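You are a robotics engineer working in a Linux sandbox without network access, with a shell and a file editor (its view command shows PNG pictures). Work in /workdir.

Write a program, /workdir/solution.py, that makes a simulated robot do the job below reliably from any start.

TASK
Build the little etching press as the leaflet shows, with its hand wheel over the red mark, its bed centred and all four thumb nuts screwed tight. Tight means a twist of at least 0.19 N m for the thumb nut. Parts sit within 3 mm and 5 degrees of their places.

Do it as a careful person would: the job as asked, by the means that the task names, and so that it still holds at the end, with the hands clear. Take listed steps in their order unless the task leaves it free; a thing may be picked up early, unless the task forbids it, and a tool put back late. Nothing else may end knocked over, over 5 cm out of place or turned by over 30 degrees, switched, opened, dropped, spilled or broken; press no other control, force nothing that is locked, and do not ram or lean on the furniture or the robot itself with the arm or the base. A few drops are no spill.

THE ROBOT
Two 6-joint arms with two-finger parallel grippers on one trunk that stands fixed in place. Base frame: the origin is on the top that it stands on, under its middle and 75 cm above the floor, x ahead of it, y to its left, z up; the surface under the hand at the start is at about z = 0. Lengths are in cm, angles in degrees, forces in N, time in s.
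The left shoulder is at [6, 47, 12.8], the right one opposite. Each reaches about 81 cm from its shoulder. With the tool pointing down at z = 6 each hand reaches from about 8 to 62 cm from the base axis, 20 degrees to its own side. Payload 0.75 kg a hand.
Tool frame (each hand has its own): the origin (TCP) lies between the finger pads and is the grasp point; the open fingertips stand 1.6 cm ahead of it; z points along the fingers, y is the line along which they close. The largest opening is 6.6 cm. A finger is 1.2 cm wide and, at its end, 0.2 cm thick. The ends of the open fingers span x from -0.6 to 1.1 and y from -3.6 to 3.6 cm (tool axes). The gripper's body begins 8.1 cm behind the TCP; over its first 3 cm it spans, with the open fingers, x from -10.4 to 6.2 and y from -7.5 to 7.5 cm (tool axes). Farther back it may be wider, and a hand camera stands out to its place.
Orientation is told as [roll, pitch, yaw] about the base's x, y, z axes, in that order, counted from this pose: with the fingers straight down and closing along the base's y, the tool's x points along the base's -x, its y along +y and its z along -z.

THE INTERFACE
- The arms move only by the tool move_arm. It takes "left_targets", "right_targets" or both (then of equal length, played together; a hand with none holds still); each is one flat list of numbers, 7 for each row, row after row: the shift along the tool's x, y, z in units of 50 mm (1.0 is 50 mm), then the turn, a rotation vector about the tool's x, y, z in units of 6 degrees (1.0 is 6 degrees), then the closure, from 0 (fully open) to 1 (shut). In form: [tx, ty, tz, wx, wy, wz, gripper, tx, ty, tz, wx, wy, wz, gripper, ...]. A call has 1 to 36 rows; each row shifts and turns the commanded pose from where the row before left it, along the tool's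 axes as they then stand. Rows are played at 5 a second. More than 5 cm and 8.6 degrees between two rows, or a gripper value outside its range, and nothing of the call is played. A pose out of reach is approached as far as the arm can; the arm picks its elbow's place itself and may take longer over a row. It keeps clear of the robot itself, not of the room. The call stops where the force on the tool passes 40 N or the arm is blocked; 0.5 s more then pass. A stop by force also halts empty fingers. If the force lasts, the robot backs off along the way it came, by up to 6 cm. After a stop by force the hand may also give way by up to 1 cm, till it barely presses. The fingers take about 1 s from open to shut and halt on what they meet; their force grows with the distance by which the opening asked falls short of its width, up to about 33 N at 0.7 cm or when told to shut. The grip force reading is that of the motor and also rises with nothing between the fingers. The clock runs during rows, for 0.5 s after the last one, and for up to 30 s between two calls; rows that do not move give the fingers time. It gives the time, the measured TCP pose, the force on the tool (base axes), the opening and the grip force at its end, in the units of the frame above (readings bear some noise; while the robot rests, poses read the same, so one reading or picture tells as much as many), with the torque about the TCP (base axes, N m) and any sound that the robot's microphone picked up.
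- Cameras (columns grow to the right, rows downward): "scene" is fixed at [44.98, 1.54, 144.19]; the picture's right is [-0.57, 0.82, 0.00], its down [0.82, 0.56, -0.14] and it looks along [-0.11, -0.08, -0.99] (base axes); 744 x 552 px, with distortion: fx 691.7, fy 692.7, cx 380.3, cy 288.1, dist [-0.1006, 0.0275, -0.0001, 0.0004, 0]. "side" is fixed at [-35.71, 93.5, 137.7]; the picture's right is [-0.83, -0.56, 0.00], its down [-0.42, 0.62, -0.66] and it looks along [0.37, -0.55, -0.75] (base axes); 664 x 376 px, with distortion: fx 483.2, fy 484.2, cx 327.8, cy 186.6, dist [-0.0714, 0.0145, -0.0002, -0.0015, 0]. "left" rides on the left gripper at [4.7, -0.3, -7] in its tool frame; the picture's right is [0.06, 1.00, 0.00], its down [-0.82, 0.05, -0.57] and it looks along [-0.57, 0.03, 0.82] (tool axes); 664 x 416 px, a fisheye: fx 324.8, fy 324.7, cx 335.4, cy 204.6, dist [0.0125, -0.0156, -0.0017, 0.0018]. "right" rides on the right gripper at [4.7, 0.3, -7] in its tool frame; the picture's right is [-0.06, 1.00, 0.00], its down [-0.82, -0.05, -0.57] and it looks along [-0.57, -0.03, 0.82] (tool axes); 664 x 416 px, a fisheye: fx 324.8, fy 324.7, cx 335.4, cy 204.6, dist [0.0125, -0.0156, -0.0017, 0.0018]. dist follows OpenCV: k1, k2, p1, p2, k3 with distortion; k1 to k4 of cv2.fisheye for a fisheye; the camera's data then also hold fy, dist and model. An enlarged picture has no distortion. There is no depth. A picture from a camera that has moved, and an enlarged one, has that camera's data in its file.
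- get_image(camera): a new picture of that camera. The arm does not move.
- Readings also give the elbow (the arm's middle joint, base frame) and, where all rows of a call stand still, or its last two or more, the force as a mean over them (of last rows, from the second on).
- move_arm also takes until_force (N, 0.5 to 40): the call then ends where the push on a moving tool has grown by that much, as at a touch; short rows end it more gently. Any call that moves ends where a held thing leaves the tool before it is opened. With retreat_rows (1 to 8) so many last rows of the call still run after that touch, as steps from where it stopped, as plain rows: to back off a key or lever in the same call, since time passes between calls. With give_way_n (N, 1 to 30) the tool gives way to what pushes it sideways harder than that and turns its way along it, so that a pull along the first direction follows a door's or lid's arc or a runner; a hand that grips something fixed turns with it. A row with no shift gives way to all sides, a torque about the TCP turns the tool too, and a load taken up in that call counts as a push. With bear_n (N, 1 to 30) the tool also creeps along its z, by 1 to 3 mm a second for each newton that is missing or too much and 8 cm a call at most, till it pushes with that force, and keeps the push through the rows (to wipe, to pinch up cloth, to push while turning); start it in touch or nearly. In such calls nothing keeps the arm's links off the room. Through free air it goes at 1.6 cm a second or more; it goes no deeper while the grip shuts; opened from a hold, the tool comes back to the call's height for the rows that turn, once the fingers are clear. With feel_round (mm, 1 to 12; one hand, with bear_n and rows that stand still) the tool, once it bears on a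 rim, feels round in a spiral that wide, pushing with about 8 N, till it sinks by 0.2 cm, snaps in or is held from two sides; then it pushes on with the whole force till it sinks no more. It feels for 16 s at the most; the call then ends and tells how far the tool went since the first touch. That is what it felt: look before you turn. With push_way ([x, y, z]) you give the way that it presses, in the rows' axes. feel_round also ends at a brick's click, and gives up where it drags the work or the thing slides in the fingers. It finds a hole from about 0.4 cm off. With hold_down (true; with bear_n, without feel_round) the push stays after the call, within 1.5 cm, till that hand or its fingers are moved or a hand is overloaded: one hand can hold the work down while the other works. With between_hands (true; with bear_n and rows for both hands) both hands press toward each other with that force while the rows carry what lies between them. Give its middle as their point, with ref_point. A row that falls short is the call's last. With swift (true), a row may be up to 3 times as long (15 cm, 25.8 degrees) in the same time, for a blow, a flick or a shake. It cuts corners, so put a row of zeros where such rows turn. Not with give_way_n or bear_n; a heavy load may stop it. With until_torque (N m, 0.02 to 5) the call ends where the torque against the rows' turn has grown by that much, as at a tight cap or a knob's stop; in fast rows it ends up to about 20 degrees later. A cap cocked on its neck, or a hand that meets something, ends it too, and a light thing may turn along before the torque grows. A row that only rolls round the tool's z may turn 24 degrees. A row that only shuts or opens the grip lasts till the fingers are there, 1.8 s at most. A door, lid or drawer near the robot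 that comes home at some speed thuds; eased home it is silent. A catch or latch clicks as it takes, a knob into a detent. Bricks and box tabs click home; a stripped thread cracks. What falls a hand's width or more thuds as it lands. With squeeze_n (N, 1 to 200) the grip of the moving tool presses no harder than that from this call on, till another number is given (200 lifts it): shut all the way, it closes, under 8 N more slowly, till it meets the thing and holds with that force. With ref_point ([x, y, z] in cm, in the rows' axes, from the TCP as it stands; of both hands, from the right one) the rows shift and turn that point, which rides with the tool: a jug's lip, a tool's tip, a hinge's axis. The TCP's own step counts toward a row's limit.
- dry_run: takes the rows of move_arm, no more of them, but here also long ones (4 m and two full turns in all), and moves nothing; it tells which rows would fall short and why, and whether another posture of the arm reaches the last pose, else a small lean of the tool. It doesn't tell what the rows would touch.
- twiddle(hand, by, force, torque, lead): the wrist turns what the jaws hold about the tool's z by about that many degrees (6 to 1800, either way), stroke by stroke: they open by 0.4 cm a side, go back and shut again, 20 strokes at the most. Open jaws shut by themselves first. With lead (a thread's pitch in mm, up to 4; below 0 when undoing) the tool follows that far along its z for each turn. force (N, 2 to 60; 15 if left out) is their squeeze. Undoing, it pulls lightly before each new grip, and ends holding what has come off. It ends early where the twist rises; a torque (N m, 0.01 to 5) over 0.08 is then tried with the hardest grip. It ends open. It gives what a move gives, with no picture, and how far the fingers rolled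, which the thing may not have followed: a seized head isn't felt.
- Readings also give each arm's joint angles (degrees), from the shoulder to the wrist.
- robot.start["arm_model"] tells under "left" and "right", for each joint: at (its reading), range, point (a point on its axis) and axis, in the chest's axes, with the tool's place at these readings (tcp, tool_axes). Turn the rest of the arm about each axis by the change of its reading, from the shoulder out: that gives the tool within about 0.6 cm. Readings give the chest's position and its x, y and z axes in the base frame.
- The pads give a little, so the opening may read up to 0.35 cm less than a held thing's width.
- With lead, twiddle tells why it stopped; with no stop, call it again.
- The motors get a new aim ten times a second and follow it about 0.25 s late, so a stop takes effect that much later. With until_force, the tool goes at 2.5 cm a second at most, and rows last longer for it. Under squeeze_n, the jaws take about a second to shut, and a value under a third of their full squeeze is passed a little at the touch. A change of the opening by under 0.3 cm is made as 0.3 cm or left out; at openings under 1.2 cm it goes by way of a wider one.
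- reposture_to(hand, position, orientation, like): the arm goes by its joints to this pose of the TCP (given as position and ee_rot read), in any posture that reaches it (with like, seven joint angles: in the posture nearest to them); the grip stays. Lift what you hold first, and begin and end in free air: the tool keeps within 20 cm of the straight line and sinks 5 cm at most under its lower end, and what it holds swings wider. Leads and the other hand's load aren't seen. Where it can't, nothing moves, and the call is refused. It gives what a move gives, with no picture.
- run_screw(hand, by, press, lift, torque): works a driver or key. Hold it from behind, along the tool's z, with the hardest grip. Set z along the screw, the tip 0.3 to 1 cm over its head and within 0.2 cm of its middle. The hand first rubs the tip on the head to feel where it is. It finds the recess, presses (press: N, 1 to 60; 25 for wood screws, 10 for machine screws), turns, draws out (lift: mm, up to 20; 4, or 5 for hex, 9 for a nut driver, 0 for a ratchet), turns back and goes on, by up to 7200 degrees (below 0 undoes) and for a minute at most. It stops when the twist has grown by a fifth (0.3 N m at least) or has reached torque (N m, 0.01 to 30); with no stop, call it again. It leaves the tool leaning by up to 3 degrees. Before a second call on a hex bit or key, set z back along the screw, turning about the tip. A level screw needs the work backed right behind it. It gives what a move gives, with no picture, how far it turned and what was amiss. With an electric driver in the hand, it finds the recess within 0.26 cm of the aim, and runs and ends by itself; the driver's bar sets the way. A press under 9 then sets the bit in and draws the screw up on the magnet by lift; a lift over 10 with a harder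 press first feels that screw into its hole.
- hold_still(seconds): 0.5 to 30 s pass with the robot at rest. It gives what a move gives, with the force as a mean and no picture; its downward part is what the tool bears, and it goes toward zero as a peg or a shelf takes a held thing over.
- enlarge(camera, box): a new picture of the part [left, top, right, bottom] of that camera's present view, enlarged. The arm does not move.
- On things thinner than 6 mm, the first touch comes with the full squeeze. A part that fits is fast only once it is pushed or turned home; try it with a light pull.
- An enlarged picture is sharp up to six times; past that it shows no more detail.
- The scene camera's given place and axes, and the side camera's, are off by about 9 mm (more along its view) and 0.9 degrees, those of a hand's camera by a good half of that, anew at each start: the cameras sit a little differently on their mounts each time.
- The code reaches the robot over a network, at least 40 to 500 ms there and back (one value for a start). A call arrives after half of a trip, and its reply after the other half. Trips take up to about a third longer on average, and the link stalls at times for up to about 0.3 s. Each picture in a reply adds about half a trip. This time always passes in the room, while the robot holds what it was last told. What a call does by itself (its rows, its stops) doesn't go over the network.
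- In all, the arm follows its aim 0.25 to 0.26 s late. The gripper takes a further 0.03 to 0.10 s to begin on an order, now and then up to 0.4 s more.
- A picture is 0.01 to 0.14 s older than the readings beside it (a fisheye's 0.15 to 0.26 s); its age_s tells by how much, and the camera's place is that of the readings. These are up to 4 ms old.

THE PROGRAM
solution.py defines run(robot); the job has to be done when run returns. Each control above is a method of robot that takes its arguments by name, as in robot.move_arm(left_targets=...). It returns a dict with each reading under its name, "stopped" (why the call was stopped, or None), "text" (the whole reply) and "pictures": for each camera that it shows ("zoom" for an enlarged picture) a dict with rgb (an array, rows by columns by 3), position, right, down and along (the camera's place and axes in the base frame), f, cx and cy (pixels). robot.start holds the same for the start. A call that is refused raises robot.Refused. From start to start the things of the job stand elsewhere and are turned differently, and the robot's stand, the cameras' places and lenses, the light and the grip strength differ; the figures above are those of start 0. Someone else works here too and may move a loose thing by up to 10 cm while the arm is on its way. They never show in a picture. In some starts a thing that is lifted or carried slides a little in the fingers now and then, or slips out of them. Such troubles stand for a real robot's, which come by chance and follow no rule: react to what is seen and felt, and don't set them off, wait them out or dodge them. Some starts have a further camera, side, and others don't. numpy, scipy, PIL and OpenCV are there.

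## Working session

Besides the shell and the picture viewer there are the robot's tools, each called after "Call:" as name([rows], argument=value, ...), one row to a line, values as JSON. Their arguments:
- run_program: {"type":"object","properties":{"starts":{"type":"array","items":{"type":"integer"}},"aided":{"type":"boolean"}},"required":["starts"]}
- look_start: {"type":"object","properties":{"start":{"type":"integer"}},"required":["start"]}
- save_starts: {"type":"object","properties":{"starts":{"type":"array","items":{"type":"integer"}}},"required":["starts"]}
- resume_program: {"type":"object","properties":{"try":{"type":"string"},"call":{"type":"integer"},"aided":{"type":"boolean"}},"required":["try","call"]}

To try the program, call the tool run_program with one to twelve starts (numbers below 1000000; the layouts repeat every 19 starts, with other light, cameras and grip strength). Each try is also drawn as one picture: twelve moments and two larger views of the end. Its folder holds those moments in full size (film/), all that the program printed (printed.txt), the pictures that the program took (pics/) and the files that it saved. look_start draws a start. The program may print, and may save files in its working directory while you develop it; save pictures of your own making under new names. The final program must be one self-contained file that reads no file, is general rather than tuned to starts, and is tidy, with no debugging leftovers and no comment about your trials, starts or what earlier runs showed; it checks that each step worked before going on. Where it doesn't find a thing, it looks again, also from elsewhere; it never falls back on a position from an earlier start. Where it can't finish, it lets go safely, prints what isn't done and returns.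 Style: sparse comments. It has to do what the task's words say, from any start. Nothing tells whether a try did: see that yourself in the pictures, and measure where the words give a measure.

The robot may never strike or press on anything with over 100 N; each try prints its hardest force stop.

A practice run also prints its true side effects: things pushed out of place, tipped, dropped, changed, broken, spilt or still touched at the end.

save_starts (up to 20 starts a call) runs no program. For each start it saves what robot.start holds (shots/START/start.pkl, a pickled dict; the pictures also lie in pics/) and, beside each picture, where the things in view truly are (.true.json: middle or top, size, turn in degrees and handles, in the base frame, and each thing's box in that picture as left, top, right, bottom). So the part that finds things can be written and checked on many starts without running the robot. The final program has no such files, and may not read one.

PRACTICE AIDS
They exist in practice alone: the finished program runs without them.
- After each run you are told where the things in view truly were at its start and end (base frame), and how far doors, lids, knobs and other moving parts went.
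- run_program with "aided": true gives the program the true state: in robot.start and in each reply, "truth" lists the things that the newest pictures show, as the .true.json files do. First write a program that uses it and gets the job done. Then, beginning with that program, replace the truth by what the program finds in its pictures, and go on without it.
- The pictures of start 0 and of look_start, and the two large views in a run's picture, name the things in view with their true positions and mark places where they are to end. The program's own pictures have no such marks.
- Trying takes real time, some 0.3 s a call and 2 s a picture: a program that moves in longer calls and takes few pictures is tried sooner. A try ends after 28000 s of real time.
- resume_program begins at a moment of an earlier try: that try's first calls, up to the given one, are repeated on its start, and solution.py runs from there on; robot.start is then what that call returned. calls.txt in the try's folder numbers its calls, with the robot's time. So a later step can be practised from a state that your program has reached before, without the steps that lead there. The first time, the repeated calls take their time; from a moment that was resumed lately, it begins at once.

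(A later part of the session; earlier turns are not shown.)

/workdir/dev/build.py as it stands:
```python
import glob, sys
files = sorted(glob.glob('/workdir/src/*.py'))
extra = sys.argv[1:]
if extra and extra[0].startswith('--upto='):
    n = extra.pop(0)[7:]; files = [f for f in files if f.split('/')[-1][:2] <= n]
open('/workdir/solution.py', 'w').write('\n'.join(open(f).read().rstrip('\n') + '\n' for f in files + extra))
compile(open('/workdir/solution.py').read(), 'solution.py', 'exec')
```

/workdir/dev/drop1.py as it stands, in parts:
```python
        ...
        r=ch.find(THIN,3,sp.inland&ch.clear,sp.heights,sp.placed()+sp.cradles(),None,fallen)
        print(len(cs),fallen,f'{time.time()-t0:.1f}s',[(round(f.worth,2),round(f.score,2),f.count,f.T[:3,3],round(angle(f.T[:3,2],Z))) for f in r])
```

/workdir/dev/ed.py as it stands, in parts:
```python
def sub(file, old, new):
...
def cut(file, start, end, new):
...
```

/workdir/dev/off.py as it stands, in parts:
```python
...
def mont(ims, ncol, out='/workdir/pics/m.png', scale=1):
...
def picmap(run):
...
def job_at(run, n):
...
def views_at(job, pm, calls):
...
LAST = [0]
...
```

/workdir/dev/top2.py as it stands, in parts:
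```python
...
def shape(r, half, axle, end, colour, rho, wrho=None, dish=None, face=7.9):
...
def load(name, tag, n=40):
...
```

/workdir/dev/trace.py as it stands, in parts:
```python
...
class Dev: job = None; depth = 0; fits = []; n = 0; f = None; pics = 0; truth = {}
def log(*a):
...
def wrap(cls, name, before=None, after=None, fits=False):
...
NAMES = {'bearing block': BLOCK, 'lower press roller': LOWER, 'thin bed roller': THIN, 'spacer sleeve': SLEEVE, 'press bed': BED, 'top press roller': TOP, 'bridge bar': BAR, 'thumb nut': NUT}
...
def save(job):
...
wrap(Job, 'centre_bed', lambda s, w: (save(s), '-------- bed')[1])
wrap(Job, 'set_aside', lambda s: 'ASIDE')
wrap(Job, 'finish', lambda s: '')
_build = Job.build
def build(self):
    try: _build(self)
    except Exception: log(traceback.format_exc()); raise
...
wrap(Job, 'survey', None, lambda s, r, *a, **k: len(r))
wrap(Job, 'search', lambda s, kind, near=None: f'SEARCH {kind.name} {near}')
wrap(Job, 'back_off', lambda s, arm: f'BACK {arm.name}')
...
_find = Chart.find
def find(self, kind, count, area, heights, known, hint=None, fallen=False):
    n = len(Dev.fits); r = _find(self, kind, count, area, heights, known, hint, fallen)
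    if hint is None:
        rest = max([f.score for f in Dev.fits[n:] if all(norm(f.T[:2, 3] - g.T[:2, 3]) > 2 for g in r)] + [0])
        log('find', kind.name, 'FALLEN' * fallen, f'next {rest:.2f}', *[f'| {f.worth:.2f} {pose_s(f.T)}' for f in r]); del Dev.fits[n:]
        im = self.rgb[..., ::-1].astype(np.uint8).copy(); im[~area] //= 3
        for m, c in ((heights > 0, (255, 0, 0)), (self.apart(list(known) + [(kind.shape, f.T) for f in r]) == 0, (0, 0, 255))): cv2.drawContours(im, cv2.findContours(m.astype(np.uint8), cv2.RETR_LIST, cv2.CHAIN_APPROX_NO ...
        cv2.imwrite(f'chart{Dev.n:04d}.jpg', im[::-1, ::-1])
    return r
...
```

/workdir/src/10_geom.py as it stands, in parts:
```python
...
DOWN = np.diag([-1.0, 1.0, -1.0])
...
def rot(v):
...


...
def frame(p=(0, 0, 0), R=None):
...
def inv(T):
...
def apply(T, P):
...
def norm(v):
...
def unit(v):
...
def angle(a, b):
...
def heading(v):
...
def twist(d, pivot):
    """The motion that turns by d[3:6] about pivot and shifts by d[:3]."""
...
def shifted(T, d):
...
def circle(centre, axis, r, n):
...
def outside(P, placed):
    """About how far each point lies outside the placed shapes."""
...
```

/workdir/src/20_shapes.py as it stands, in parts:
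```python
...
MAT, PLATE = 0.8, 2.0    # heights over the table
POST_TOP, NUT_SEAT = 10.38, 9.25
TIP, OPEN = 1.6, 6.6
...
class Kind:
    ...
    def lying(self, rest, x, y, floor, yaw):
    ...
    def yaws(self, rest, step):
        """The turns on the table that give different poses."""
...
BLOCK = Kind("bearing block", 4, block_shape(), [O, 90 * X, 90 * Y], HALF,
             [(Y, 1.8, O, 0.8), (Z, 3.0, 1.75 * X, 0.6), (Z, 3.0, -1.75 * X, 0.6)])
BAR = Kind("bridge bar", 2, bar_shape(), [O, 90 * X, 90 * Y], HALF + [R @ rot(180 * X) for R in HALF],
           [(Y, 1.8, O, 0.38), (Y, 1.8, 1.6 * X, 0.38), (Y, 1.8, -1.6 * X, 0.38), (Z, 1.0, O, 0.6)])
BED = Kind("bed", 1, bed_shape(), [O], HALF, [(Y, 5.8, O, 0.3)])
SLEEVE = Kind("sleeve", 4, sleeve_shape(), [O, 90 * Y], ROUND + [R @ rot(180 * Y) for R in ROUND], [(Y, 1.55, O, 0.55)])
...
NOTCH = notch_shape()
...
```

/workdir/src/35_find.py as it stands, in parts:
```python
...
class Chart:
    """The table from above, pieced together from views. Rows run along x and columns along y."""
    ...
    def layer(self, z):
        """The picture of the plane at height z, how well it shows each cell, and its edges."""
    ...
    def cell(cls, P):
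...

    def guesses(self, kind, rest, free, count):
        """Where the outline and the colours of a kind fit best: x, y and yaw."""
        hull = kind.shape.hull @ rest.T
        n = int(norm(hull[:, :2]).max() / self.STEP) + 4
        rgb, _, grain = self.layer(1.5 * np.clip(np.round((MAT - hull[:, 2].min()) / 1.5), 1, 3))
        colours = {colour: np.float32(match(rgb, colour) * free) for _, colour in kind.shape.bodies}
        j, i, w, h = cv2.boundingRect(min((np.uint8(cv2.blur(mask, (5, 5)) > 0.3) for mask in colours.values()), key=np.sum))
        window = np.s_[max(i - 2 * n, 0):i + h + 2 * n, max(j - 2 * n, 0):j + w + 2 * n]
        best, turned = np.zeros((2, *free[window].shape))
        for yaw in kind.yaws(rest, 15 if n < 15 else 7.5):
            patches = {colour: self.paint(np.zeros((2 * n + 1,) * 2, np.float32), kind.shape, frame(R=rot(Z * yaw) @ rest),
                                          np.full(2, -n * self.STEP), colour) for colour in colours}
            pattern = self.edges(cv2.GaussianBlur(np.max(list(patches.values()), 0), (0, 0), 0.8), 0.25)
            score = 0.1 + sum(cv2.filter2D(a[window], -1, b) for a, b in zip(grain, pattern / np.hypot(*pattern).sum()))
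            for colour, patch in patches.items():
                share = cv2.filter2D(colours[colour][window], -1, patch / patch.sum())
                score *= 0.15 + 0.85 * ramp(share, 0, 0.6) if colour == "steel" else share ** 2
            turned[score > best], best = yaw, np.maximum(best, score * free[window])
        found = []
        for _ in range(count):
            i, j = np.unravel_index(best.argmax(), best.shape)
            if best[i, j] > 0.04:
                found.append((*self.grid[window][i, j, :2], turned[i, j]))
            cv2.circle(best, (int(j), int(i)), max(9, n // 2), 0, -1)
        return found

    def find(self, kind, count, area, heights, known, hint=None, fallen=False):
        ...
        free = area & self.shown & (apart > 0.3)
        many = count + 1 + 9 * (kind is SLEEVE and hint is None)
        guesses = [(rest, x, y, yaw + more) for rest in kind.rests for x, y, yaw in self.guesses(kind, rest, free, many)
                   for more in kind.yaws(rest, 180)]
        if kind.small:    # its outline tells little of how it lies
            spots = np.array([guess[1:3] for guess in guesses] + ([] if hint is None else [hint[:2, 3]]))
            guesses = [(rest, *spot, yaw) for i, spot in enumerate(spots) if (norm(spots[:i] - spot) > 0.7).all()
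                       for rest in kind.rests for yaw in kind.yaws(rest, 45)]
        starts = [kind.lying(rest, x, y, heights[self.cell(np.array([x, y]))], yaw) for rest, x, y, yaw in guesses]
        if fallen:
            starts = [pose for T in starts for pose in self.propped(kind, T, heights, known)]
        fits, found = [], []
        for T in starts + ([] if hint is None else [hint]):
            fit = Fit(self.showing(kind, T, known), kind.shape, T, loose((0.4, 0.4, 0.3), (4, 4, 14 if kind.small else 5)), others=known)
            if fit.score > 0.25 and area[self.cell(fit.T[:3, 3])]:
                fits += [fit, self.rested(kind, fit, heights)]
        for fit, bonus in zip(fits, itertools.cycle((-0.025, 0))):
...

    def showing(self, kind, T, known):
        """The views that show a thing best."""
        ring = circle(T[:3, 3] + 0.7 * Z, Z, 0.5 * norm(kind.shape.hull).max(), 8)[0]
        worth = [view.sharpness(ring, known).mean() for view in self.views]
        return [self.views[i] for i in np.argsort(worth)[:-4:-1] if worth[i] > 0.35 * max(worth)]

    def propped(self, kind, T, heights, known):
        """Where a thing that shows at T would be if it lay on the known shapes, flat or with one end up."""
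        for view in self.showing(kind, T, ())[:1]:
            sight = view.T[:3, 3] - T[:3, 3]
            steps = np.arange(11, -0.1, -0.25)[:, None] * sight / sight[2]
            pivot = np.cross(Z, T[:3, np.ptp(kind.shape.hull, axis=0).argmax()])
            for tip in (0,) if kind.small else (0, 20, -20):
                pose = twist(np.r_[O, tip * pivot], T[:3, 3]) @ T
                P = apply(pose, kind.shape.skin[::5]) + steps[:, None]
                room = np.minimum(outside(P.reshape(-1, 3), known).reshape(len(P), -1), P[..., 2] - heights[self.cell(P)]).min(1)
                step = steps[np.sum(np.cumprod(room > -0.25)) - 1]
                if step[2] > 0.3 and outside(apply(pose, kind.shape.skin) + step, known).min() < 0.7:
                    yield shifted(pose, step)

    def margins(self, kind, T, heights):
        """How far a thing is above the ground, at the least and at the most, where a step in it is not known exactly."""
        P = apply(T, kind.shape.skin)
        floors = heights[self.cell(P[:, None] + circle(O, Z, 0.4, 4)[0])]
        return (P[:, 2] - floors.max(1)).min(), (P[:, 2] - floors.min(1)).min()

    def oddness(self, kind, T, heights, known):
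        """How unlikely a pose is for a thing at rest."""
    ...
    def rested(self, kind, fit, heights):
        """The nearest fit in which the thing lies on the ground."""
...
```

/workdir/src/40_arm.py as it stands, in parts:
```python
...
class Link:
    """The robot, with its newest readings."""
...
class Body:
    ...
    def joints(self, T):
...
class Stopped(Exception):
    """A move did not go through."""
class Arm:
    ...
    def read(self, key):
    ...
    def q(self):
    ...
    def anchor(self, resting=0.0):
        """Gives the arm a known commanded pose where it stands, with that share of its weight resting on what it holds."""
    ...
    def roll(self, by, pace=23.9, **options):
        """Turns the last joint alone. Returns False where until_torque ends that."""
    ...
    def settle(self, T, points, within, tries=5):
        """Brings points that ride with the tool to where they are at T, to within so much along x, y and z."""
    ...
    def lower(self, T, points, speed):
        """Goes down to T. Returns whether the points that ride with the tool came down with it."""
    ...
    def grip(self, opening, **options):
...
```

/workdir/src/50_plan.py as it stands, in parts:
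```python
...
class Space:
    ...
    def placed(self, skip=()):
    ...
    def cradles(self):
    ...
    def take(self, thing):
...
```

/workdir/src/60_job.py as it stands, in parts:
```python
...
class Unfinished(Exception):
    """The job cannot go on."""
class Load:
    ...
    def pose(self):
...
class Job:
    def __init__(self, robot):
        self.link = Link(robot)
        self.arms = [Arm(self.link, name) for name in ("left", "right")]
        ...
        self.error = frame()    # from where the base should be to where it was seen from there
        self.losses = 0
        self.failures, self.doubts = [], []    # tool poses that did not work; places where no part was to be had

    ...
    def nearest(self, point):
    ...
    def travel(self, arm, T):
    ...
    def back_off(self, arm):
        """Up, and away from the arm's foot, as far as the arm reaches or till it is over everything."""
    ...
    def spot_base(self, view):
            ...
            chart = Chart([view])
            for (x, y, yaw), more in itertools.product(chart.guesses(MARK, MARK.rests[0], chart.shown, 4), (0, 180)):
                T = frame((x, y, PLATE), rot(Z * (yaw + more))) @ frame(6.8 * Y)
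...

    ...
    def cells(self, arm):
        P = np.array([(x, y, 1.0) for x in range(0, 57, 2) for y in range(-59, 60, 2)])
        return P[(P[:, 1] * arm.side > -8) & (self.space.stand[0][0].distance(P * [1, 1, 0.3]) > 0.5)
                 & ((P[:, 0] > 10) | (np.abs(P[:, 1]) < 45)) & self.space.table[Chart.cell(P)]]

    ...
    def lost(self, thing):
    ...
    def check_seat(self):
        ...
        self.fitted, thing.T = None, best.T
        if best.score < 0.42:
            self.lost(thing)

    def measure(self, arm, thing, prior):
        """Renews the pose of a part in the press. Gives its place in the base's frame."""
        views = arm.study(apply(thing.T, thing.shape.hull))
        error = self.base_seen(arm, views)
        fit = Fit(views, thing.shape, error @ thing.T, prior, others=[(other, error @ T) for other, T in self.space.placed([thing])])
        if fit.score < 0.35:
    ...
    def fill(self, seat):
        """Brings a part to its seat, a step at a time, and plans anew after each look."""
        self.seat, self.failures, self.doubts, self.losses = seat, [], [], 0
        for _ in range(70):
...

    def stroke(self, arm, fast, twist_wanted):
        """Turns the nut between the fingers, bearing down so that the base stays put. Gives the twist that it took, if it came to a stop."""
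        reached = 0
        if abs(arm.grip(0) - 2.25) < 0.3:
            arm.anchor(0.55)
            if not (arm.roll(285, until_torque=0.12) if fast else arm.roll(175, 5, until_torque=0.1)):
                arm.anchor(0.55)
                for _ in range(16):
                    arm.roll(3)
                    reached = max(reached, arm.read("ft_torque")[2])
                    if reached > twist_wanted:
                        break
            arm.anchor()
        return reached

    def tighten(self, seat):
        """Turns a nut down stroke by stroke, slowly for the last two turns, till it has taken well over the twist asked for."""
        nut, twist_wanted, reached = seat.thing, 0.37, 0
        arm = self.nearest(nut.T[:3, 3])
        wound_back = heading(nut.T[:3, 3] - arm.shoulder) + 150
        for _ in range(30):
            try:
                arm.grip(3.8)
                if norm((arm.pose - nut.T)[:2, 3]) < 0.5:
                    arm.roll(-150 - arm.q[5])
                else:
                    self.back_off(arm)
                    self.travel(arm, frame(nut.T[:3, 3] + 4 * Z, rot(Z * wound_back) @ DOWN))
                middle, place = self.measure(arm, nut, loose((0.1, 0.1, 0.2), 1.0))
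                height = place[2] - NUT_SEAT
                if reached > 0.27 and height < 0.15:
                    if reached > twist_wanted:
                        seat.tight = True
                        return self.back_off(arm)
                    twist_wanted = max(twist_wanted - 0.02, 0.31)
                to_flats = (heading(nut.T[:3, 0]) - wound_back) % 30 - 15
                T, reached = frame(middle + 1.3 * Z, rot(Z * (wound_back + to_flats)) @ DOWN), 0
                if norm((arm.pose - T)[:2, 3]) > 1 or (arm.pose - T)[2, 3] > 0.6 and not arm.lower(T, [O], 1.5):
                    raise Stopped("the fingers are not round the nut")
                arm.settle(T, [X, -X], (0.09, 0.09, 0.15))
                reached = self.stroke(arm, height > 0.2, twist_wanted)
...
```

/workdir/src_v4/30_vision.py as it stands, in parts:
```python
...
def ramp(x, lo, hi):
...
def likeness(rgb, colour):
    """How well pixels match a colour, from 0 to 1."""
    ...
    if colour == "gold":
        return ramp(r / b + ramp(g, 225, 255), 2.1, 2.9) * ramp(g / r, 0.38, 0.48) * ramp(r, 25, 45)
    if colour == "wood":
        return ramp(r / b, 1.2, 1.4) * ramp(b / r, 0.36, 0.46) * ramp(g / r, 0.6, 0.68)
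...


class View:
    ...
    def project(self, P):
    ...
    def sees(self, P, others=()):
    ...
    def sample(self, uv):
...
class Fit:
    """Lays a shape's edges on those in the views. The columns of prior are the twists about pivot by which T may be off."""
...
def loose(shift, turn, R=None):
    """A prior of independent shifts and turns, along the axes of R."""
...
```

View /tmp/m.png

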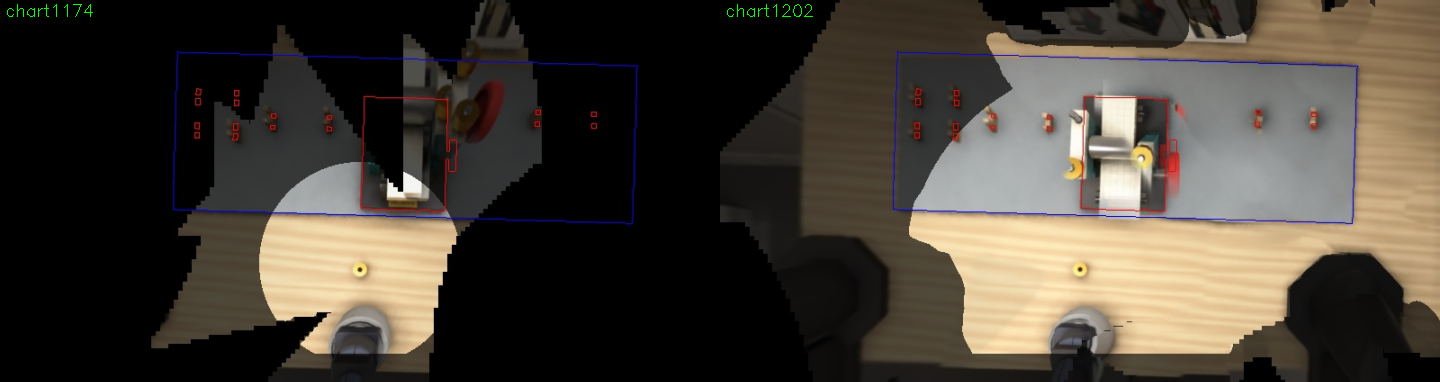

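```bash
cd /workdir && cat > dev/gold1.py <<'EOF'
exec(open('/workdir/dev/off.py').read())
run='021_start43'; job=job_at(run,1140 if False else max(int(f[-8:-4]) for f in glob.glob(f'runs/{run}/ck*.pkl') if int(f[-8:-4])<1167)); pm=picmap(run); LAST[0]=1
ims=[]
for c in [c for c in sorted(pm) if 1167<c<=1212]:
    v=views_at(job,pm,[c])[0]; P=np.array([[14,-.15,1.2]])
    if not v.sees(P)[0]: continue
    u=v.project(P)[0].round().astype(int); r=int(v.f[0]*2.2/norm(P[0]-v.T[:3,3]))
    crop=v.rgb[max(u[1]-r,0):u[1]+r,max(u[0]-r,0):u[0]+r]
    ring=v.sample(v.project(circle(np.array([14,-.15,1.7]),Z,.85,12)[0])[None])[0]; wood=v.sample(v.project(circle(np.array([14,-.15,0]),Z,3.5,12)[0])[None])[0]
    print(c,np.median(ring,0),likeness(ring,'gold').mean().round(2),np.median(wood,0),likeness(wood,'gold').mean().round(2))
    ims.append(cv2.resize(crop[...,::-1],(150,150)))
mont(ims,8,'/tmp/m.png')
EOF
python3 dev/gold1.py
```

```text
1171 [247.82 235.9  136.11] 0.26 [239.72 212.77 166.5 ] 0.0
1174 [248.1  236.99 136.07] 0.23 [235.66 206.36 159.44] 0.0
1178 [254.59 230.04 114.71] 0.61 [247.04 220.24 172.29] 0.0
1181 [251.23 248.48 197.46] 0.07 [245.1  219.89 172.52] 0.0
1184 [252.84 221.45 109.47] 0.36 [242.23 213.06 165.12] 0.0
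1187 [162.97 117.94  41.84] 1.0 [238.03 208.75 161.75] 0.0
1193 [171.86 123.99  42.46] 1.0 [231.27 207.27 163.92] 0.08
1206 [254.72 254.51 216.07] 0.1 [254.72 233.1  184.53] 0.0
1207 [242.77 238.45 153.88] 0.05 [221.37 190.72 146.4 ] 0.0
1211 [200.3  149.64  45.88] 1.0 [228.82 199.16 153.68] 0.0
1212 [172.34 127.66  38.47] 1.0 [208.36 176.26 135.11] 0.0
```

View /tmp/m.png

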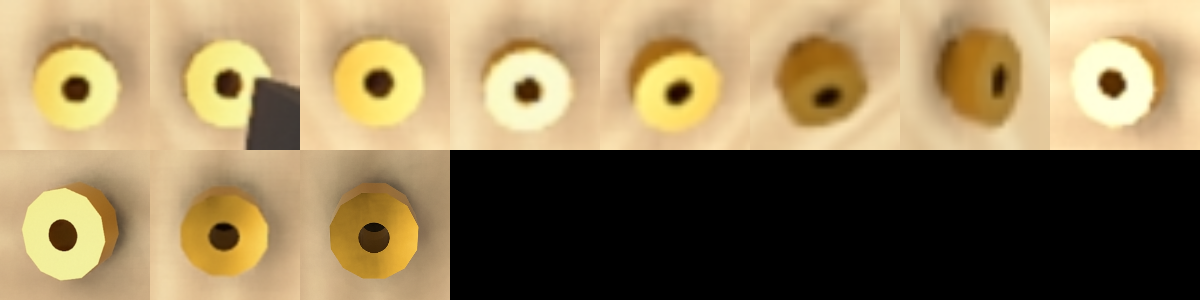

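```bash
cd /workdir && cp -r src src_v5 && cat > /tmp/e3.py <<'EOF'
exec(open('/workdir/dev/ed.py').read())
sub('30_', '''        return ramp(r / b + ramp(g, 225, 255), 2.1, 2.9) * ramp(g / r, 0.38, 0.48) * ramp(r, 25, 45)
''', '''        glare = ramp(g / r, 0.915, 0.945) * ramp(g / b, 1.1, 1.22) * ramp(g, 215, 230)
        return np.maximum(ramp(r / b + ramp(g, 205, 255), 2.1, 2.9) * ramp(g / r, 0.38, 0.48) * ramp(r, 25, 45), glare)
''')
sub('35_', "kind.lying(rest, x, y, heights[self.cell(np.array([x, y]))], yaw)", "kind.lying(rest, x, y, min(heights[self.cell(np.array([x, y]))], MAT), yaw)")
sub('60_', '''for y in range(-59, 60, 2)])
''', '''for y in range(-59, 60, 2)])
        P[:, 2] = np.maximum(self.space.heights[Chart.cell(P)] + 0.5, 1)
''')
sub('60_', '''        if best.score < 0.42:
            self.lost(thing)
''', '''        if best.score < 0.42:
            self.lost(thing)
        elif seat.kind is BAR and norm((inv(space.B @ seat.T) @ thing.T)[:3, 3] - 0.62 * Z) < 0.28:    # it rests on the roller's end
            self.eased = not self.eased
            if self.eased:
                self.fitted = thing
                self.ease_roller()
''')
sub('60_', '''        self.losses = 0
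        self.failures''', '''        self.losses, self.eased = 0, False
        self.failures''')
sub('60_', "self.seat, self.failures, self.doubts, self.losses = seat, [], [], 0", "self.seat, self.failures, self.doubts, self.losses, self.eased = seat, [], [], 0, False")
cut('60_', '    def stroke(self', '    def build(self):', '''    def stroke(self, arm, fast, twist_wanted):
        """Turns the nut between the fingers, bearing down so that the base stays put. Gives the twist that it took, if it came to a stop."""
        reached = 0
        arm.anchor(0.55)
        if not (arm.roll(285, until_torque=0.12) if fast else arm.roll(175, 5, until_torque=0.1)):
            arm.anchor(0.55)
            for _ in range(16):
                arm.roll(3)
                reached = max(reached, arm.read("ft_torque")[2])
                if reached > twist_wanted:
                    break
        arm.anchor()
        return reached

    def tighten(self, seat):
        """Turns a nut down stroke by stroke, slowly for the last two turns, till it has taken well over the twist asked for."""
        nut, twist_wanted, reached = seat.thing, 0.37, 0
        arm = self.nearest(nut.T[:3, 3])
        flats = wound_back = heading(nut.T[:3, 3] - arm.shoulder) + 150
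        for _ in range(30):
            R = rot(Z * (wound_back + (flats - wound_back + 15) % 30 - 15)) @ DOWN
            try:
                arm.grip(3.8)
                if norm((arm.pose - nut.T)[:2, 3]) < 0.5:
                    arm.roll(arm.body.joints(frame(arm.pose[:3, 3], R))[0, 5] - arm.q[5])
                else:
                    self.back_off(arm)
                    self.travel(arm, frame(nut.T[:3, 3] + 4 * Z, R))
                middle, place = self.measure(arm, nut, loose((0.1, 0.1, 0.2), 1.0))
                height = place[2] - NUT_SEAT
                if reached > 0.27 and height < 0.15:
                    if reached > twist_wanted:
                        seat.tight = True
                        return self.back_off(arm)
                    twist_wanted = max(twist_wanted - 0.02, 0.31)
                T, reached = frame(middle + 1.3 * Z, R), 0
                if norm((arm.pose - T)[:2, 3]) > 1 or (arm.pose - T)[2, 3] > 0.6 and not arm.lower(T, [O], 1.5):
                    raise Stopped("the fingers are not round the nut")
                arm.settle(T, [X, -X], (0.09, 0.09, 0.15))
                if abs(arm.grip(0) - 2.25) < 0.3:
                    reached = self.stroke(arm, height > 0.2, twist_wanted)
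                    flats = heading(arm.pose[:3, 1]) + 15 * (arm.read("grip_width") > 2.32)    # it is wider across its corners
            except Stopped:
                arm.grip(3.8)
                self.back_off(arm)
        raise Unfinished("a thumb nut would not go tight")

    def slide(self, arm, T, by):
        """Takes hold of a part in the press, with the tool at T, and shifts it."""
        tips = [TIP * Z]
        arm.lower(shifted(T, 1.3 * Z), tips, 2.0)
        arm.settle(shifted(T, 1.3 * Z), tips, 0.12 + 0.18 * np.abs(unit(by) + 0.7 * Z))
        if arm.lower(T, tips, 1.0):
            arm.grip(0)
            arm.settle(shifted(arm.pose, by), tips, 0.3 - 0.24 * np.abs(unit(by)), 4)
            arm.anchor()
        arm.grip(OPEN)
        self.back_off(arm)

    def ease_roller(self):
        """Shifts the top roller along its axle, away from the bar's seat."""
        B = self.space.B
        arm = self.nearest(B[:3, 3])
        T = B @ frame(7.5 * Z, rot(-90 * arm.side * Z) @ DOWN)
        arm.grip(OPEN)
        self.travel(arm, shifted(T, 7 * Z))
        self.slide(arm, T, -0.05 * self.seat.T[1, 3] * B[:3, 1])

    def centre_bed(self, within):
        """Looks whether the bed is centred, and else slides it there by its near end."""
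        space, bed = self.space, next(seat.thing for seat in self.seats if seat.kind is BED)
        arm = self.nearest(space.B[:3, 3])
        for i in range(6):
            end = space.B @ frame((-8.5, 0, 5.95), DOWN)
            try:
                arm.grip(OPEN)
                self.travel(arm, shifted(end, 8 * Z))
                middle, place = self.measure(arm, bed, loose((0.5, 0.06, 0.05), 0.5, space.B))
                if abs(place[0]) < min(within + 0.02 * i, 0.22):
                    return
                self.slide(arm, shifted(end, middle - apply(space.B, (0, 0, place[2]))), -place[0] * space.B[:3, 0])
            except Stopped:
                arm.grip(OPEN)
                self.back_off(arm)
        raise Unfinished("the bed is not centred")

''')
sub('trace', "wrap(Job, 'set_aside',", "wrap(Job, 'ease_roller', lambda s: 'EASE')\nwrap(Job, 'set_aside',")
EOF
python3 /tmp/e3.py && python3 dev/build.py dev/trace.py && python3 dev/gold1.py | cut -c1-70 && cat > dev/drop2.py <<'EOF'
exec(open('/workdir/dev/off.py').read())
run='021_start39'; job=job_at(run,102); pm=picmap(run); sp=job.space
th=min((t for t in sp.things if t.kind is BLOCK), key=lambda t:norm(t.T[:2,3]-[19.6,18.1])); sp.take(th)
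for lo,hi in ((190,197),(197,225),(225,254),(254,283),(283,313)):
    cs=[c for c in sorted(pm) if lo<c<=hi]; LAST[0]=int('right' in pm[cs[0]])
    ch=Chart(views_at(job,pm,cs))
    for fallen in (True,):
        t0=time.time()
        r=ch.find(BLOCK,3,sp.inland&ch.clear,sp.heights,sp.placed()+sp.cradles(),None,fallen)
        print(len(cs),fallen,f'{time.time()-t0:.1f}s',[(round(f.worth,2),round(f.score,2),f.count,f.T[:3,3],round(angle(f.T[:3,2],Z))) for f in r])
EOF
python3 dev/drop2.py
```

```text
1171 [247.82 235.9  136.11] 0.86 [239.72 212.77 166.5 ] 0.04
1174 [248.1  236.99 136.07] 0.75 [235.66 206.36 159.44] 0.0
1178 [254.59 230.04 114.71] 0.94 [247.04 220.24 172.29] 0.05
1181 [251.23 248.48 197.46] 0.95 [245.1  219.89 172.52] 0.04
1184 [252.84 221.45 109.47] 0.74 [242.23 213.06 165.12] 0.0
1187 [162.97 117.94  41.84] 1.0 [238.03 208.75 161.75] 0.0
1193 [171.86 123.99  42.46] 1.0 [231.27 207.27 163.92] 0.09
1206 [254.72 254.51 216.07] 0.65 [254.72 233.1  184.53] 0.3
1207 [242.77 238.45 153.88] 1.0 [221.37 190.72 146.4 ] 0.0
1211 [200.3  149.64  45.88] 1.0 [228.82 199.16 153.68] 0.0
1212 [172.34 127.66  38.47] 1.0 [208.36 176.26 135.11] 0.0
2 True 2.5s []
9 True 10.1s [(np.float64(0.67), 0.69, 344, array([41.47, 17.91,  2.31]), 0)]
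9 True 10.1s [(np.float64(0.72), 0.74, 437, array([41.42, 18.  ,  2.29]), 0)]
9 True 9.1s [(np.float64(0.49), 0.56, 126, array([41.31, 17.37,  3.52]), 162)]
9 True 9.1s [(np.float64(0.58), 0.61, 253, array([41.44, 17.96,  2.29]), 0)]
```

```bash
cd /workdir && cat > dev/drop3.py <<'EOF'
exec(open('/workdir/dev/off.py').read())
run='021_start39'; job=job_at(run,102); pm=picmap(run); sp=job.space
th=min((t for t in sp.things if t.kind is BLOCK), key=lambda t:norm(t.T[:2,3]-[19.6,18.1])); sp.take(th)
th=min((t for t in sp.things if t.kind is BLOCK), key=lambda t:norm(t.T[:2,3]-[47,21])); th.T=frame((41.43,18.08,2.29),rot(Z*77))
for lo,hi in ((225,254),(254,283),(283,313)):
    cs=[c for c in sorted(pm) if lo<c<=hi]; LAST[0]=int('right' in pm[cs[0]])
    ch=Chart(views_at(job,pm,cs)); known=sp.placed()+sp.cradles()
    apart=ch.apart([(s,T) for s,T in known if s is BLOCK.shape]); free=sp.inland&ch.clear&(apart>.3)
    for k,rest in enumerate(BLOCK.rests):
        for x,y,yaw in ch.guesses(BLOCK,rest,free,4):
            if abs(x-31)+abs(y+4.6)>6: continue
            T=BLOCK.lying(rest,x,y,MAT,yaw); P=list(ch.propped(BLOCK,T,sp.heights,known))
            out=[]
            for p in P:
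                f=Fit(ch.showing(BLOCK,p,known),BLOCK.shape,p,loose((.4,.4,.3),(4,4,5)),others=known); out.append((p[:3,3],round(f.score,2),f.count))
            print(lo,k,round(x,1),round(y,1),yaw,len(ch.showing(BLOCK,T,())),out)
EOF
python3 dev/drop3.py
```

```text
225 0 30.5 -6.7 7.5 2 [(array([32.78, -0.78,  9.8 ]), 0.11, 440), (array([33.08,  0.01, 10.8 ]), 0.12, 441), (array([32.93, -0.39, 10.3 ]), 0.11, 420)]
225 0 28.1 -7.0 7.5 3 [(array([27.13, -2.1 ,  8.3 ]), 0.12, 393), (array([26.85, -0.66, 10.05]), 0.1, 483), (array([27.21, -2.51,  7.8 ]), 0.1, 405)]
225 0 32.9 -6.4 7.5 3 [(array([30.3 , -0.2 , 10.05]), 0.11, 509), (array([30.3 , -0.2 , 10.05]), 0.08, 526), (array([30.63, -1.  ,  9.05]), 0.09, 469)]
225 0 30.0 -4.3 22.5 2 [(array([32.35,  0.76,  9.55]), 0.11, 452), (array([32.43,  0.94,  9.8 ]), 0.08, 471), (array([32.43,  0.94,  9.8 ]), 0.1, 470)]
225 1 30.8 -7.2 187.5 2 [(array([33.46,  0.12, 10.95]), 0.12, 411), (array([33.46,  0.12, 10.95]), 0.1, 416), (array([33.46,  0.12, 10.95]), 0.09, 406)]
225 1 28.4 -7.5 7.5 3 [(array([27.15, -1.35,  9.2 ]), 0.15, 432), (array([27.15, -1.35,  9.2 ]), 0.17, 424), (array([27.15, -1.35,  9.2 ]), 0.11, 418)]
225 1 33.2 -6.9 7.5 3 [(array([30.67, -0.88,  9.2 ]), 0.13, 491), (array([30.59, -0.68,  9.45]), 0.11, 499), (array([30.67, -0.88,  9.2 ]), 0.1, 477)]
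225 1 32.9 -4.5 285.0 3 [(array([35.15,  2.95, 12.45]), 0.07, 425), (array([34.94,  2.26, 11.45]), 0.06, 386), (array([34.78,  1.74, 10.7 ]), 0.04, 414)]
225 2 33.0 -4.3 90.0 3 [(array([32.66, -3.52,  6.  ]), 0.1, 432), (array([32.66, -3.52,  6.  ]), 0.1, 444), (array([32.66, -3.52,  6.  ]), 0.1, 442)]
225 2 26.8 -5.6 90.0 3 [(array([26.18, -1.32, 10.  ]), 0.07, 319), (array([26.18, -1.32, 10.  ]), 0.07, 341), (array([26.18, -1.32, 10.  ]), 0.07, 341)]
225 2 28.2 -5.3 90.0 3 [(array([28.06, -4.44,  6.  ]), 0.09, 340), (array([28.06, -4.44,  6.  ]), 0.1, 319), (array([28.06, -4.44,  6.  ]), 0.1, 350)]
225 2 31.6 -4.6 90.0 3 [(array([31.89, -3.85,  6.  ]), 0.11, 378), (array([31.89, -3.85,  6.  ]), 0.12, 375), (array([31.89, -3.85,  6.  ]), 0.12, 386)]
254 0 30.3 -6.1 15.0 2 [(array([30.4 , -6.37,  3.3 ]), 0.27, 267), (array([30.51, -6.8 ,  4.8 ]), 0.2, 345), (array([30.51, -6.8 ,  4.8 ]), 0.22, 365)]
254 0 27.9 -5.6 0.0 3 [(array([27.43, -5.31,  3.3 ]), 0.08, 426), (array([26.7 , -4.88,  4.8 ]), 0.11, 459), (array([25.35, -4.08,  7.55]), 0.07, 406)]
254 0 32.7 -5.6 15.0 2 [(array([32.7 , -5.91,  3.3 ]), 0.2, 268), (array([32.66, -6.37,  4.8 ]), 0.15, 338), (array([32.66, -6.37,  4.8 ]), 0.17, 308)]
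254 1 30.5 -5.0 195.0 3 [(array([25.24, -2.65, 10.7 ]), 0.08, 423), (array([25.24, -2.65, 10.7 ]), 0.07, 379), (array([25.24, -2.65, 10.7 ]), 0.08, 415)]
254 1 28.1 -5.4 195.0 3 [(array([25.66, -4.06,  6.7 ]), 0.14, 416), (array([26.03, -4.27,  5.95]), 0.12, 365), (array([25.79, -4.13,  6.45]), 0.06, 509)]
254 1 32.9 -4.3 195.0 2 [(array([32.85, -4.67,  2.7 ]), 0.38, 251), (array([32.8, -5.2,  4.2]), 0.2, 303), (array([32.8, -5.2,  4.2]), 0.22, 309)]
254 2 27.4 -5.1 15.0 3 [(array([24.93, -3.67,  9.75]), 0.15, 392), (array([24.93, -3.67,  9.75]), 0.07, 396), (array([24.93, -3.67,  9.75]), 0.08, 398)]
254 2 32.7 -5.8 195.0 2 [(array([32.69, -6.1 ,  6.  ]), 0.14, 186), (array([32.69, -6.1 ,  6.  ]), 0.15, 186), (array([32.69, -6.1 ,  6.  ]), 0.14, 182)]
283 0 30.5 -6.9 7.5 2 [(array([28.66, -2.17,  7.05]), 0.11, 322), (array([29.52, -4.4 ,  4.8 ]), 0.15, 255), (array([28.28, -1.18,  8.05]), 0.09, 351)]
283 0 30.3 -4.5 172.5 2 [(array([29.47, -2.49,  4.55]), 0.13, 292), (array([28.53, -0.28,  7.05]), 0.08, 342), (array([28.53, -0.28,  7.05]), 0.14, 356)]
283 0 32.9 -6.1 112.5 1 [(array([28.58,  2.28, 11.05]), 0.08, 428), (array([28.71,  2.04, 10.8 ]), 0.06, 409), (array([28.71,  2.04, 10.8 ]), 0.07, 397)]
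283 1 31.4 -7.7 187.5 1 [(array([28.22,  0.07,  9.45]), 0.14, 351), (array([28.22,  0.07,  9.45]), 0.11, 358), (array([28.22,  0.07,  9.45]), 0.11, 378)]
283 1 33.2 -5.1 112.5 1 [(array([28.65,  3.1 , 10.95]), 0.07, 381), (array([28.65,  3.1 , 10.95]), 0.07, 370), (array([28.65,  3.1 , 10.95]), 0.09, 366)]
283 2 32.7 -4.2 90.0 1 [(array([30.24,  0.29,  9.5 ]), 0.1, 379), (array([30.24,  0.29,  9.5 ]), 0.07, 350), (array([30.24,  0.29,  9.5 ]), 0.07, 350)]
283 2 27.6 -5.6 195.0 2 [(array([26.66, -2.15,  8.25]), 0.1, 255), (array([26.66, -2.15,  8.25]), 0.11, 261), (array([26.66, -2.15,  8.25]), 0.1, 256)]
283 2 29.2 -4.8 285.0 2 [(array([28.83, -3.78,  6.  ]), 0.09, 266), (array([28.83, -3.78,  6.  ]), 0.1, 249), (array([28.83, -3.78,  6.  ]), 0.1, 264)]
283 2 31.8 -2.4 15.0 2 [(array([30.38,  0.07,  7.75]), 0.1, 341), (array([30.38,  0.07,  7.75]), 0.1, 360), (array([30.38,  0.07,  7.75]), 0.11, 354)]
```

```bash
cd /workdir && cat > /tmp/e4.py <<'EOF'
exec(open('/workdir/dev/ed.py').read())
sub('35_', '''    def guesses(self, kind, rest, free, count):
        """Where the outline and the colours of a kind fit best: x, y and yaw."""
        hull = kind.shape.hull @ rest.T
        n = int(norm(hull[:, :2]).max() / self.STEP) + 4
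        rgb, _, grain = self.layer(1.5 * np.clip(np.round((MAT - hull[:, 2].min()) / 1.5), 1, 3))
''', '''    def guesses(self, kind, rest, free, count, z=None):
        """Where the outline and the colours of a kind fit best, at height z or on the table: x, y, yaw and a score."""
        hull = kind.shape.hull @ rest.T
        n = int(norm(hull[:, :2]).max() / self.STEP) + 4
        rgb, _, grain = self.layer(z or 1.5 * np.clip(np.round((MAT - hull[:, 2].min()) / 1.5), 1, 3))
''')
sub('35_', "found.append((*self.grid[window][i, j, :2], turned[i, j]))", "found.append((*self.grid[window][i, j, :2], turned[i, j], best[i, j]))")
sub('60_', "for (x, y, yaw), more in itertools.product(chart.guesses(", "for (x, y, yaw, _), more in itertools.product(chart.guesses(")
cut('35_', '    def find(self', '    def showing(self', '''    def beside(self, kind, free, count, heights, hint):
        """Poses in which a thing may lie on the table."""
        many = count + 1 + 9 * (kind is SLEEVE and hint is None)
        guesses = [(rest, x, y, yaw + more) for rest in kind.rests for x, y, yaw, _ in self.guesses(kind, rest, free, many)
                   for more in kind.yaws(rest, 180)]
        if kind.small:    # its outline tells little of how it lies
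            spots = np.array([guess[1:3] for guess in guesses] + ([] if hint is None else [hint[:2, 3]]))
            guesses = [(rest, *spot, yaw) for i, spot in enumerate(spots) if (norm(spots[:i] - spot) > 0.7).all()
                       for rest in kind.rests for yaw in kind.yaws(rest, 45)]
        return [kind.lying(rest, x, y, heights[self.cell(np.array([x, y]))], yaw) for rest, x, y, yaw in guesses]

    def upon(self, kind, free, heights, known):
        """Poses in which a thing may lie upon the known shapes, flat or with one end up; the likeliest first."""
        free = free & (self.apart(known) < 2)
        guesses = [(score, frame((x, y, z), rot(Z * (yaw + more)) @ rest)) for z in np.arange(1.5, 11, 1.5) for rest in kind.rests[:2]
                   for x, y, yaw, score in self.guesses(kind, rest, free, 4, z) for more in kind.yaws(rest, 180)]
        steps = np.arange(0.75, -2.1, -0.25)[:, None] * Z
        for _, T in sorted(guesses, key=lambda guess: -guess[0]):
            pivot = np.cross(Z, T[:3, np.ptp(kind.shape.hull, axis=0).argmax()])
            for tip in (0,) if kind.small else (0, 20, -20):
                pose = twist(np.r_[O, tip * pivot], T[:3, 3]) @ T
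                P = apply(pose, 0.9 * kind.shape.skin[::3]) + steps[:, None]
                room = np.minimum(outside(P.reshape(-1, 3), known).reshape(len(P), -1) + 0.25, P[..., 2] - heights[self.cell(P)]).min(1)
                for i in np.flatnonzero((room[:-1] > 0) & (room[1:] <= 0))[:1]:
                    yield shifted(pose, steps[i])

    def find(self, kind, count, area, heights, known, hint=None, fallen=False):
        """Fits of up to count things of a kind in the area, the likeliest first: beside the known shapes or, if fallen, upon them."""
        apart = self.apart([(shape, T) for shape, T in known if shape is kind.shape or not fallen])
        free = area & self.shown & (apart > 0.3)
        starts = itertools.islice(self.upon(kind, free, heights, known), 48) if fallen else self.beside(kind, free, count, heights, hint)
        fits, found = [], []
        for T in [*starts] + ([] if hint is None else [hint]):
            fit = Fit(self.showing(kind, T, known), kind.shape, T, loose((0.4, 0.4, 0.3), (4, 4, 14 if kind.small else 5)), others=known)
            if fit.score > 0.25 and area[self.cell(fit.T[:3, 3])]:
                fits += [fit, self.rested(kind, fit, heights)]
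        for fit, bonus in zip(fits, itertools.cycle((-0.025, 0))):
            fit.worth = fit.score * fit.count / (fit.count + 12) - self.oddness(kind, fit.T, heights, known) + bonus
            if hint is None:
                fit.worth -= 0.1 * (apart[self.cell(fit.T[:3, 3])] < 0.7)
            else:
                fit.worth += 0.03 * (fit.T[2, :3] @ hint[2, :3] > 0.98 and fit.T[:3, 1] @ hint[:3, 1] > 0.9)
        for fit in sorted(fits, key=lambda fit: -fit.worth):
            taken = known + [(kind.shape, other.T) for other in found]
            if fit.worth > 0.28 and len(found) < count and outside(apply(fit.T, 0.7 * kind.shape.skin), taken).min() > 0:
                found.append(fit)
                fit.T = shifted(fit.T, max(0, -self.margins(kind, fit.T, heights)[1] - 0.2) * Z)
                if kind is BLOCK and abs(fit.T[2, 2]) > 0.7:
                    up, down = sorted((fit.T, fit.T @ frame(R=rot(180 * X))), key=lambda T: -T[2, 2])
                    fit.T = up if Fit(fit.views, NOTCH, up, loose(0.03, 0.2), search=False).score > 0.1 else down
        return found

''')
cut('35_', '    def propped(self', '    def margins(self', '')
sub('drop2', "ch=Chart(", "[t for t in sp.things if t.kind is BLOCK and t.T[1,3]>17][0].T=frame((41.43,18.08,2.29),rot(Z*77)); ch=Chart(")
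EOF
python3 /tmp/e4.py && python3 dev/drop2.py | sed 's/np.float64//g; s/array//g'; python3 dev/drop1.py | grep True | sed 's/np.float64//g; s/array//g'
```

```text
2 True 9.2s []
9 True 22.1s []
9 True 21.1s [((0.65), 0.72, 297, ([30.06, -5.46,  3.05]), 92)]
9 True 19.2s [((0.49), 0.53, 331, ([30.29, -5.48,  2.89]), 90), ((0.37), 0.54, 133, ([40.  , 13.44,  5.57]), 5)]
9 True 16.5s [((0.7), 0.79, 217, ([30.08, -5.45,  2.99]), 92)]
2 True 3.7s [((0.59), 0.67, 169, ([37.77, 24.67,  2.6 ]), 20)]
9 True 10.2s [((0.57), 0.64, 153, ([37.81, 24.68,  2.48]), 21)]
9 True 10.3s [((0.65), 0.78, 75, ([25.98, -7.35,  4.91]), 3), ((0.61), 0.67, 281, ([37.76, 24.67,  2.46]), 21), ((0.32), 0.4, 135, ([26.05, -5.55,  6.59]), 3)]
9 True 10.3s [((0.59), 0.65, 233, ([37.78, 24.75,  2.52]), 21), ((0.51), 0.63, 75, ([26.93, -5.7 ,  6.61]), 4), ((0.39), 0.56, 28, ([24.52, -7.82,  2.79]), 0)]
```

```bash
cd /workdir && cat > dev/chaos.py <<'EOF'
LIMIT = 3300
import random as _random
_rnd = _random.Random(time.time_ns()); Dev.drop = None
_pick, _inspect, _call2 = Job.pick, Job.inspect, Link.call
def pick(self, move):
    Dev.drop = None; _pick(self, move)
    if self.load and _rnd.random() < (0.12 if self.seat.kind is BLOCK and self.seat.T[2, 3] < 3 else 0.3): Dev.drop = _rnd.randint(4, 10)
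def inspect(self): Dev.drop = None; return _inspect(self)
def call2(self, control, **k):
    job = Dev.job; key = job and job.load and f'{job.load.arm.name}_targets'
    if Dev.drop is None or control != 'move_arm' or key not in k: return _call2(self, control, **k)
    rows = np.reshape(k[key], (-1, 7))
    if Dev.drop >= len(rows): Dev.drop -= len(rows); return _call2(self, control, **k)
    rows = rows[:Dev.drop + 3].copy(); rows[Dev.drop:, 6] = max(0, 1 - (job.load.width + 1.5) / OPEN); log('CHAOS', job.load.thing.kind.name, 'row', Dev.drop); Dev.drop = None
    _call2(self, control, **{key: rows.ravel().tolist()}); _call2(self, 'hold_still', seconds=0.5)
    r = dict(_call2(self, control, **{key: [0, 0, 0, 0, 0, 0, 1.0]})); r['stopped'] = 'chaos'
    return r
Job.pick, Job.inspect, Link.call = pick, inspect, call2
EOF
cat > /tmp/e5.py <<'EOF'
exec(open('/workdir/dev/ed.py').read())
sub('trace', "wrap(Job, 'search', lambda s, kind, near=None: f'SEARCH {kind.name} {near}')", '''def strays(job, kind):
    base = [(round(c[0] - 32.85) + 27.85, c[1] - 18.5) for k, v in Dev.truth.items() if k.startswith('lower') for c in [v[0][1]['centre']]]
    if not base: return ''
    off = np.r_[Dev.B0[:2, 3] - base[0], 0]; out = []
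    for n, t in sorted([e for k, v in Dev.truth.items() if NAMES.get(k) is kind for e in v if e[0] > Dev.n0], key=lambda e: -e[0]):
        c = t['centre'] + off
        if all(norm(c - p) > .5 for p, _ in out) and all(norm(c - o.T[:3, 3]) > 1.7 for o in job.space.things if o.kind is kind): out.append((c, t.get('tilt')))
    return ' '.join(f'STRAY {c.round(1)} t{t}' for c, t in out)
_note = Job.note
def note(self, chart, kind, *a):
    if not hasattr(Dev, 'B0'): Dev.B0 = self.space.B
    if a: save(self); log('note', kind.name, strays(self, kind))
    return _note(self, chart, kind, *a)
Job.note = note
wrap(Job, 'search', lambda s, kind, near=None: setattr(Dev, 'n0', Dev.n) or f'SEARCH {kind.name} {near}', lambda s, r, *a: f'FOUND {r}')''')
EOF
python3 /tmp/e5.py && python3 dev/build.py dev/trace.py dev/chaos.py && python3 -c "import solution"
```

```text
(no output)
```

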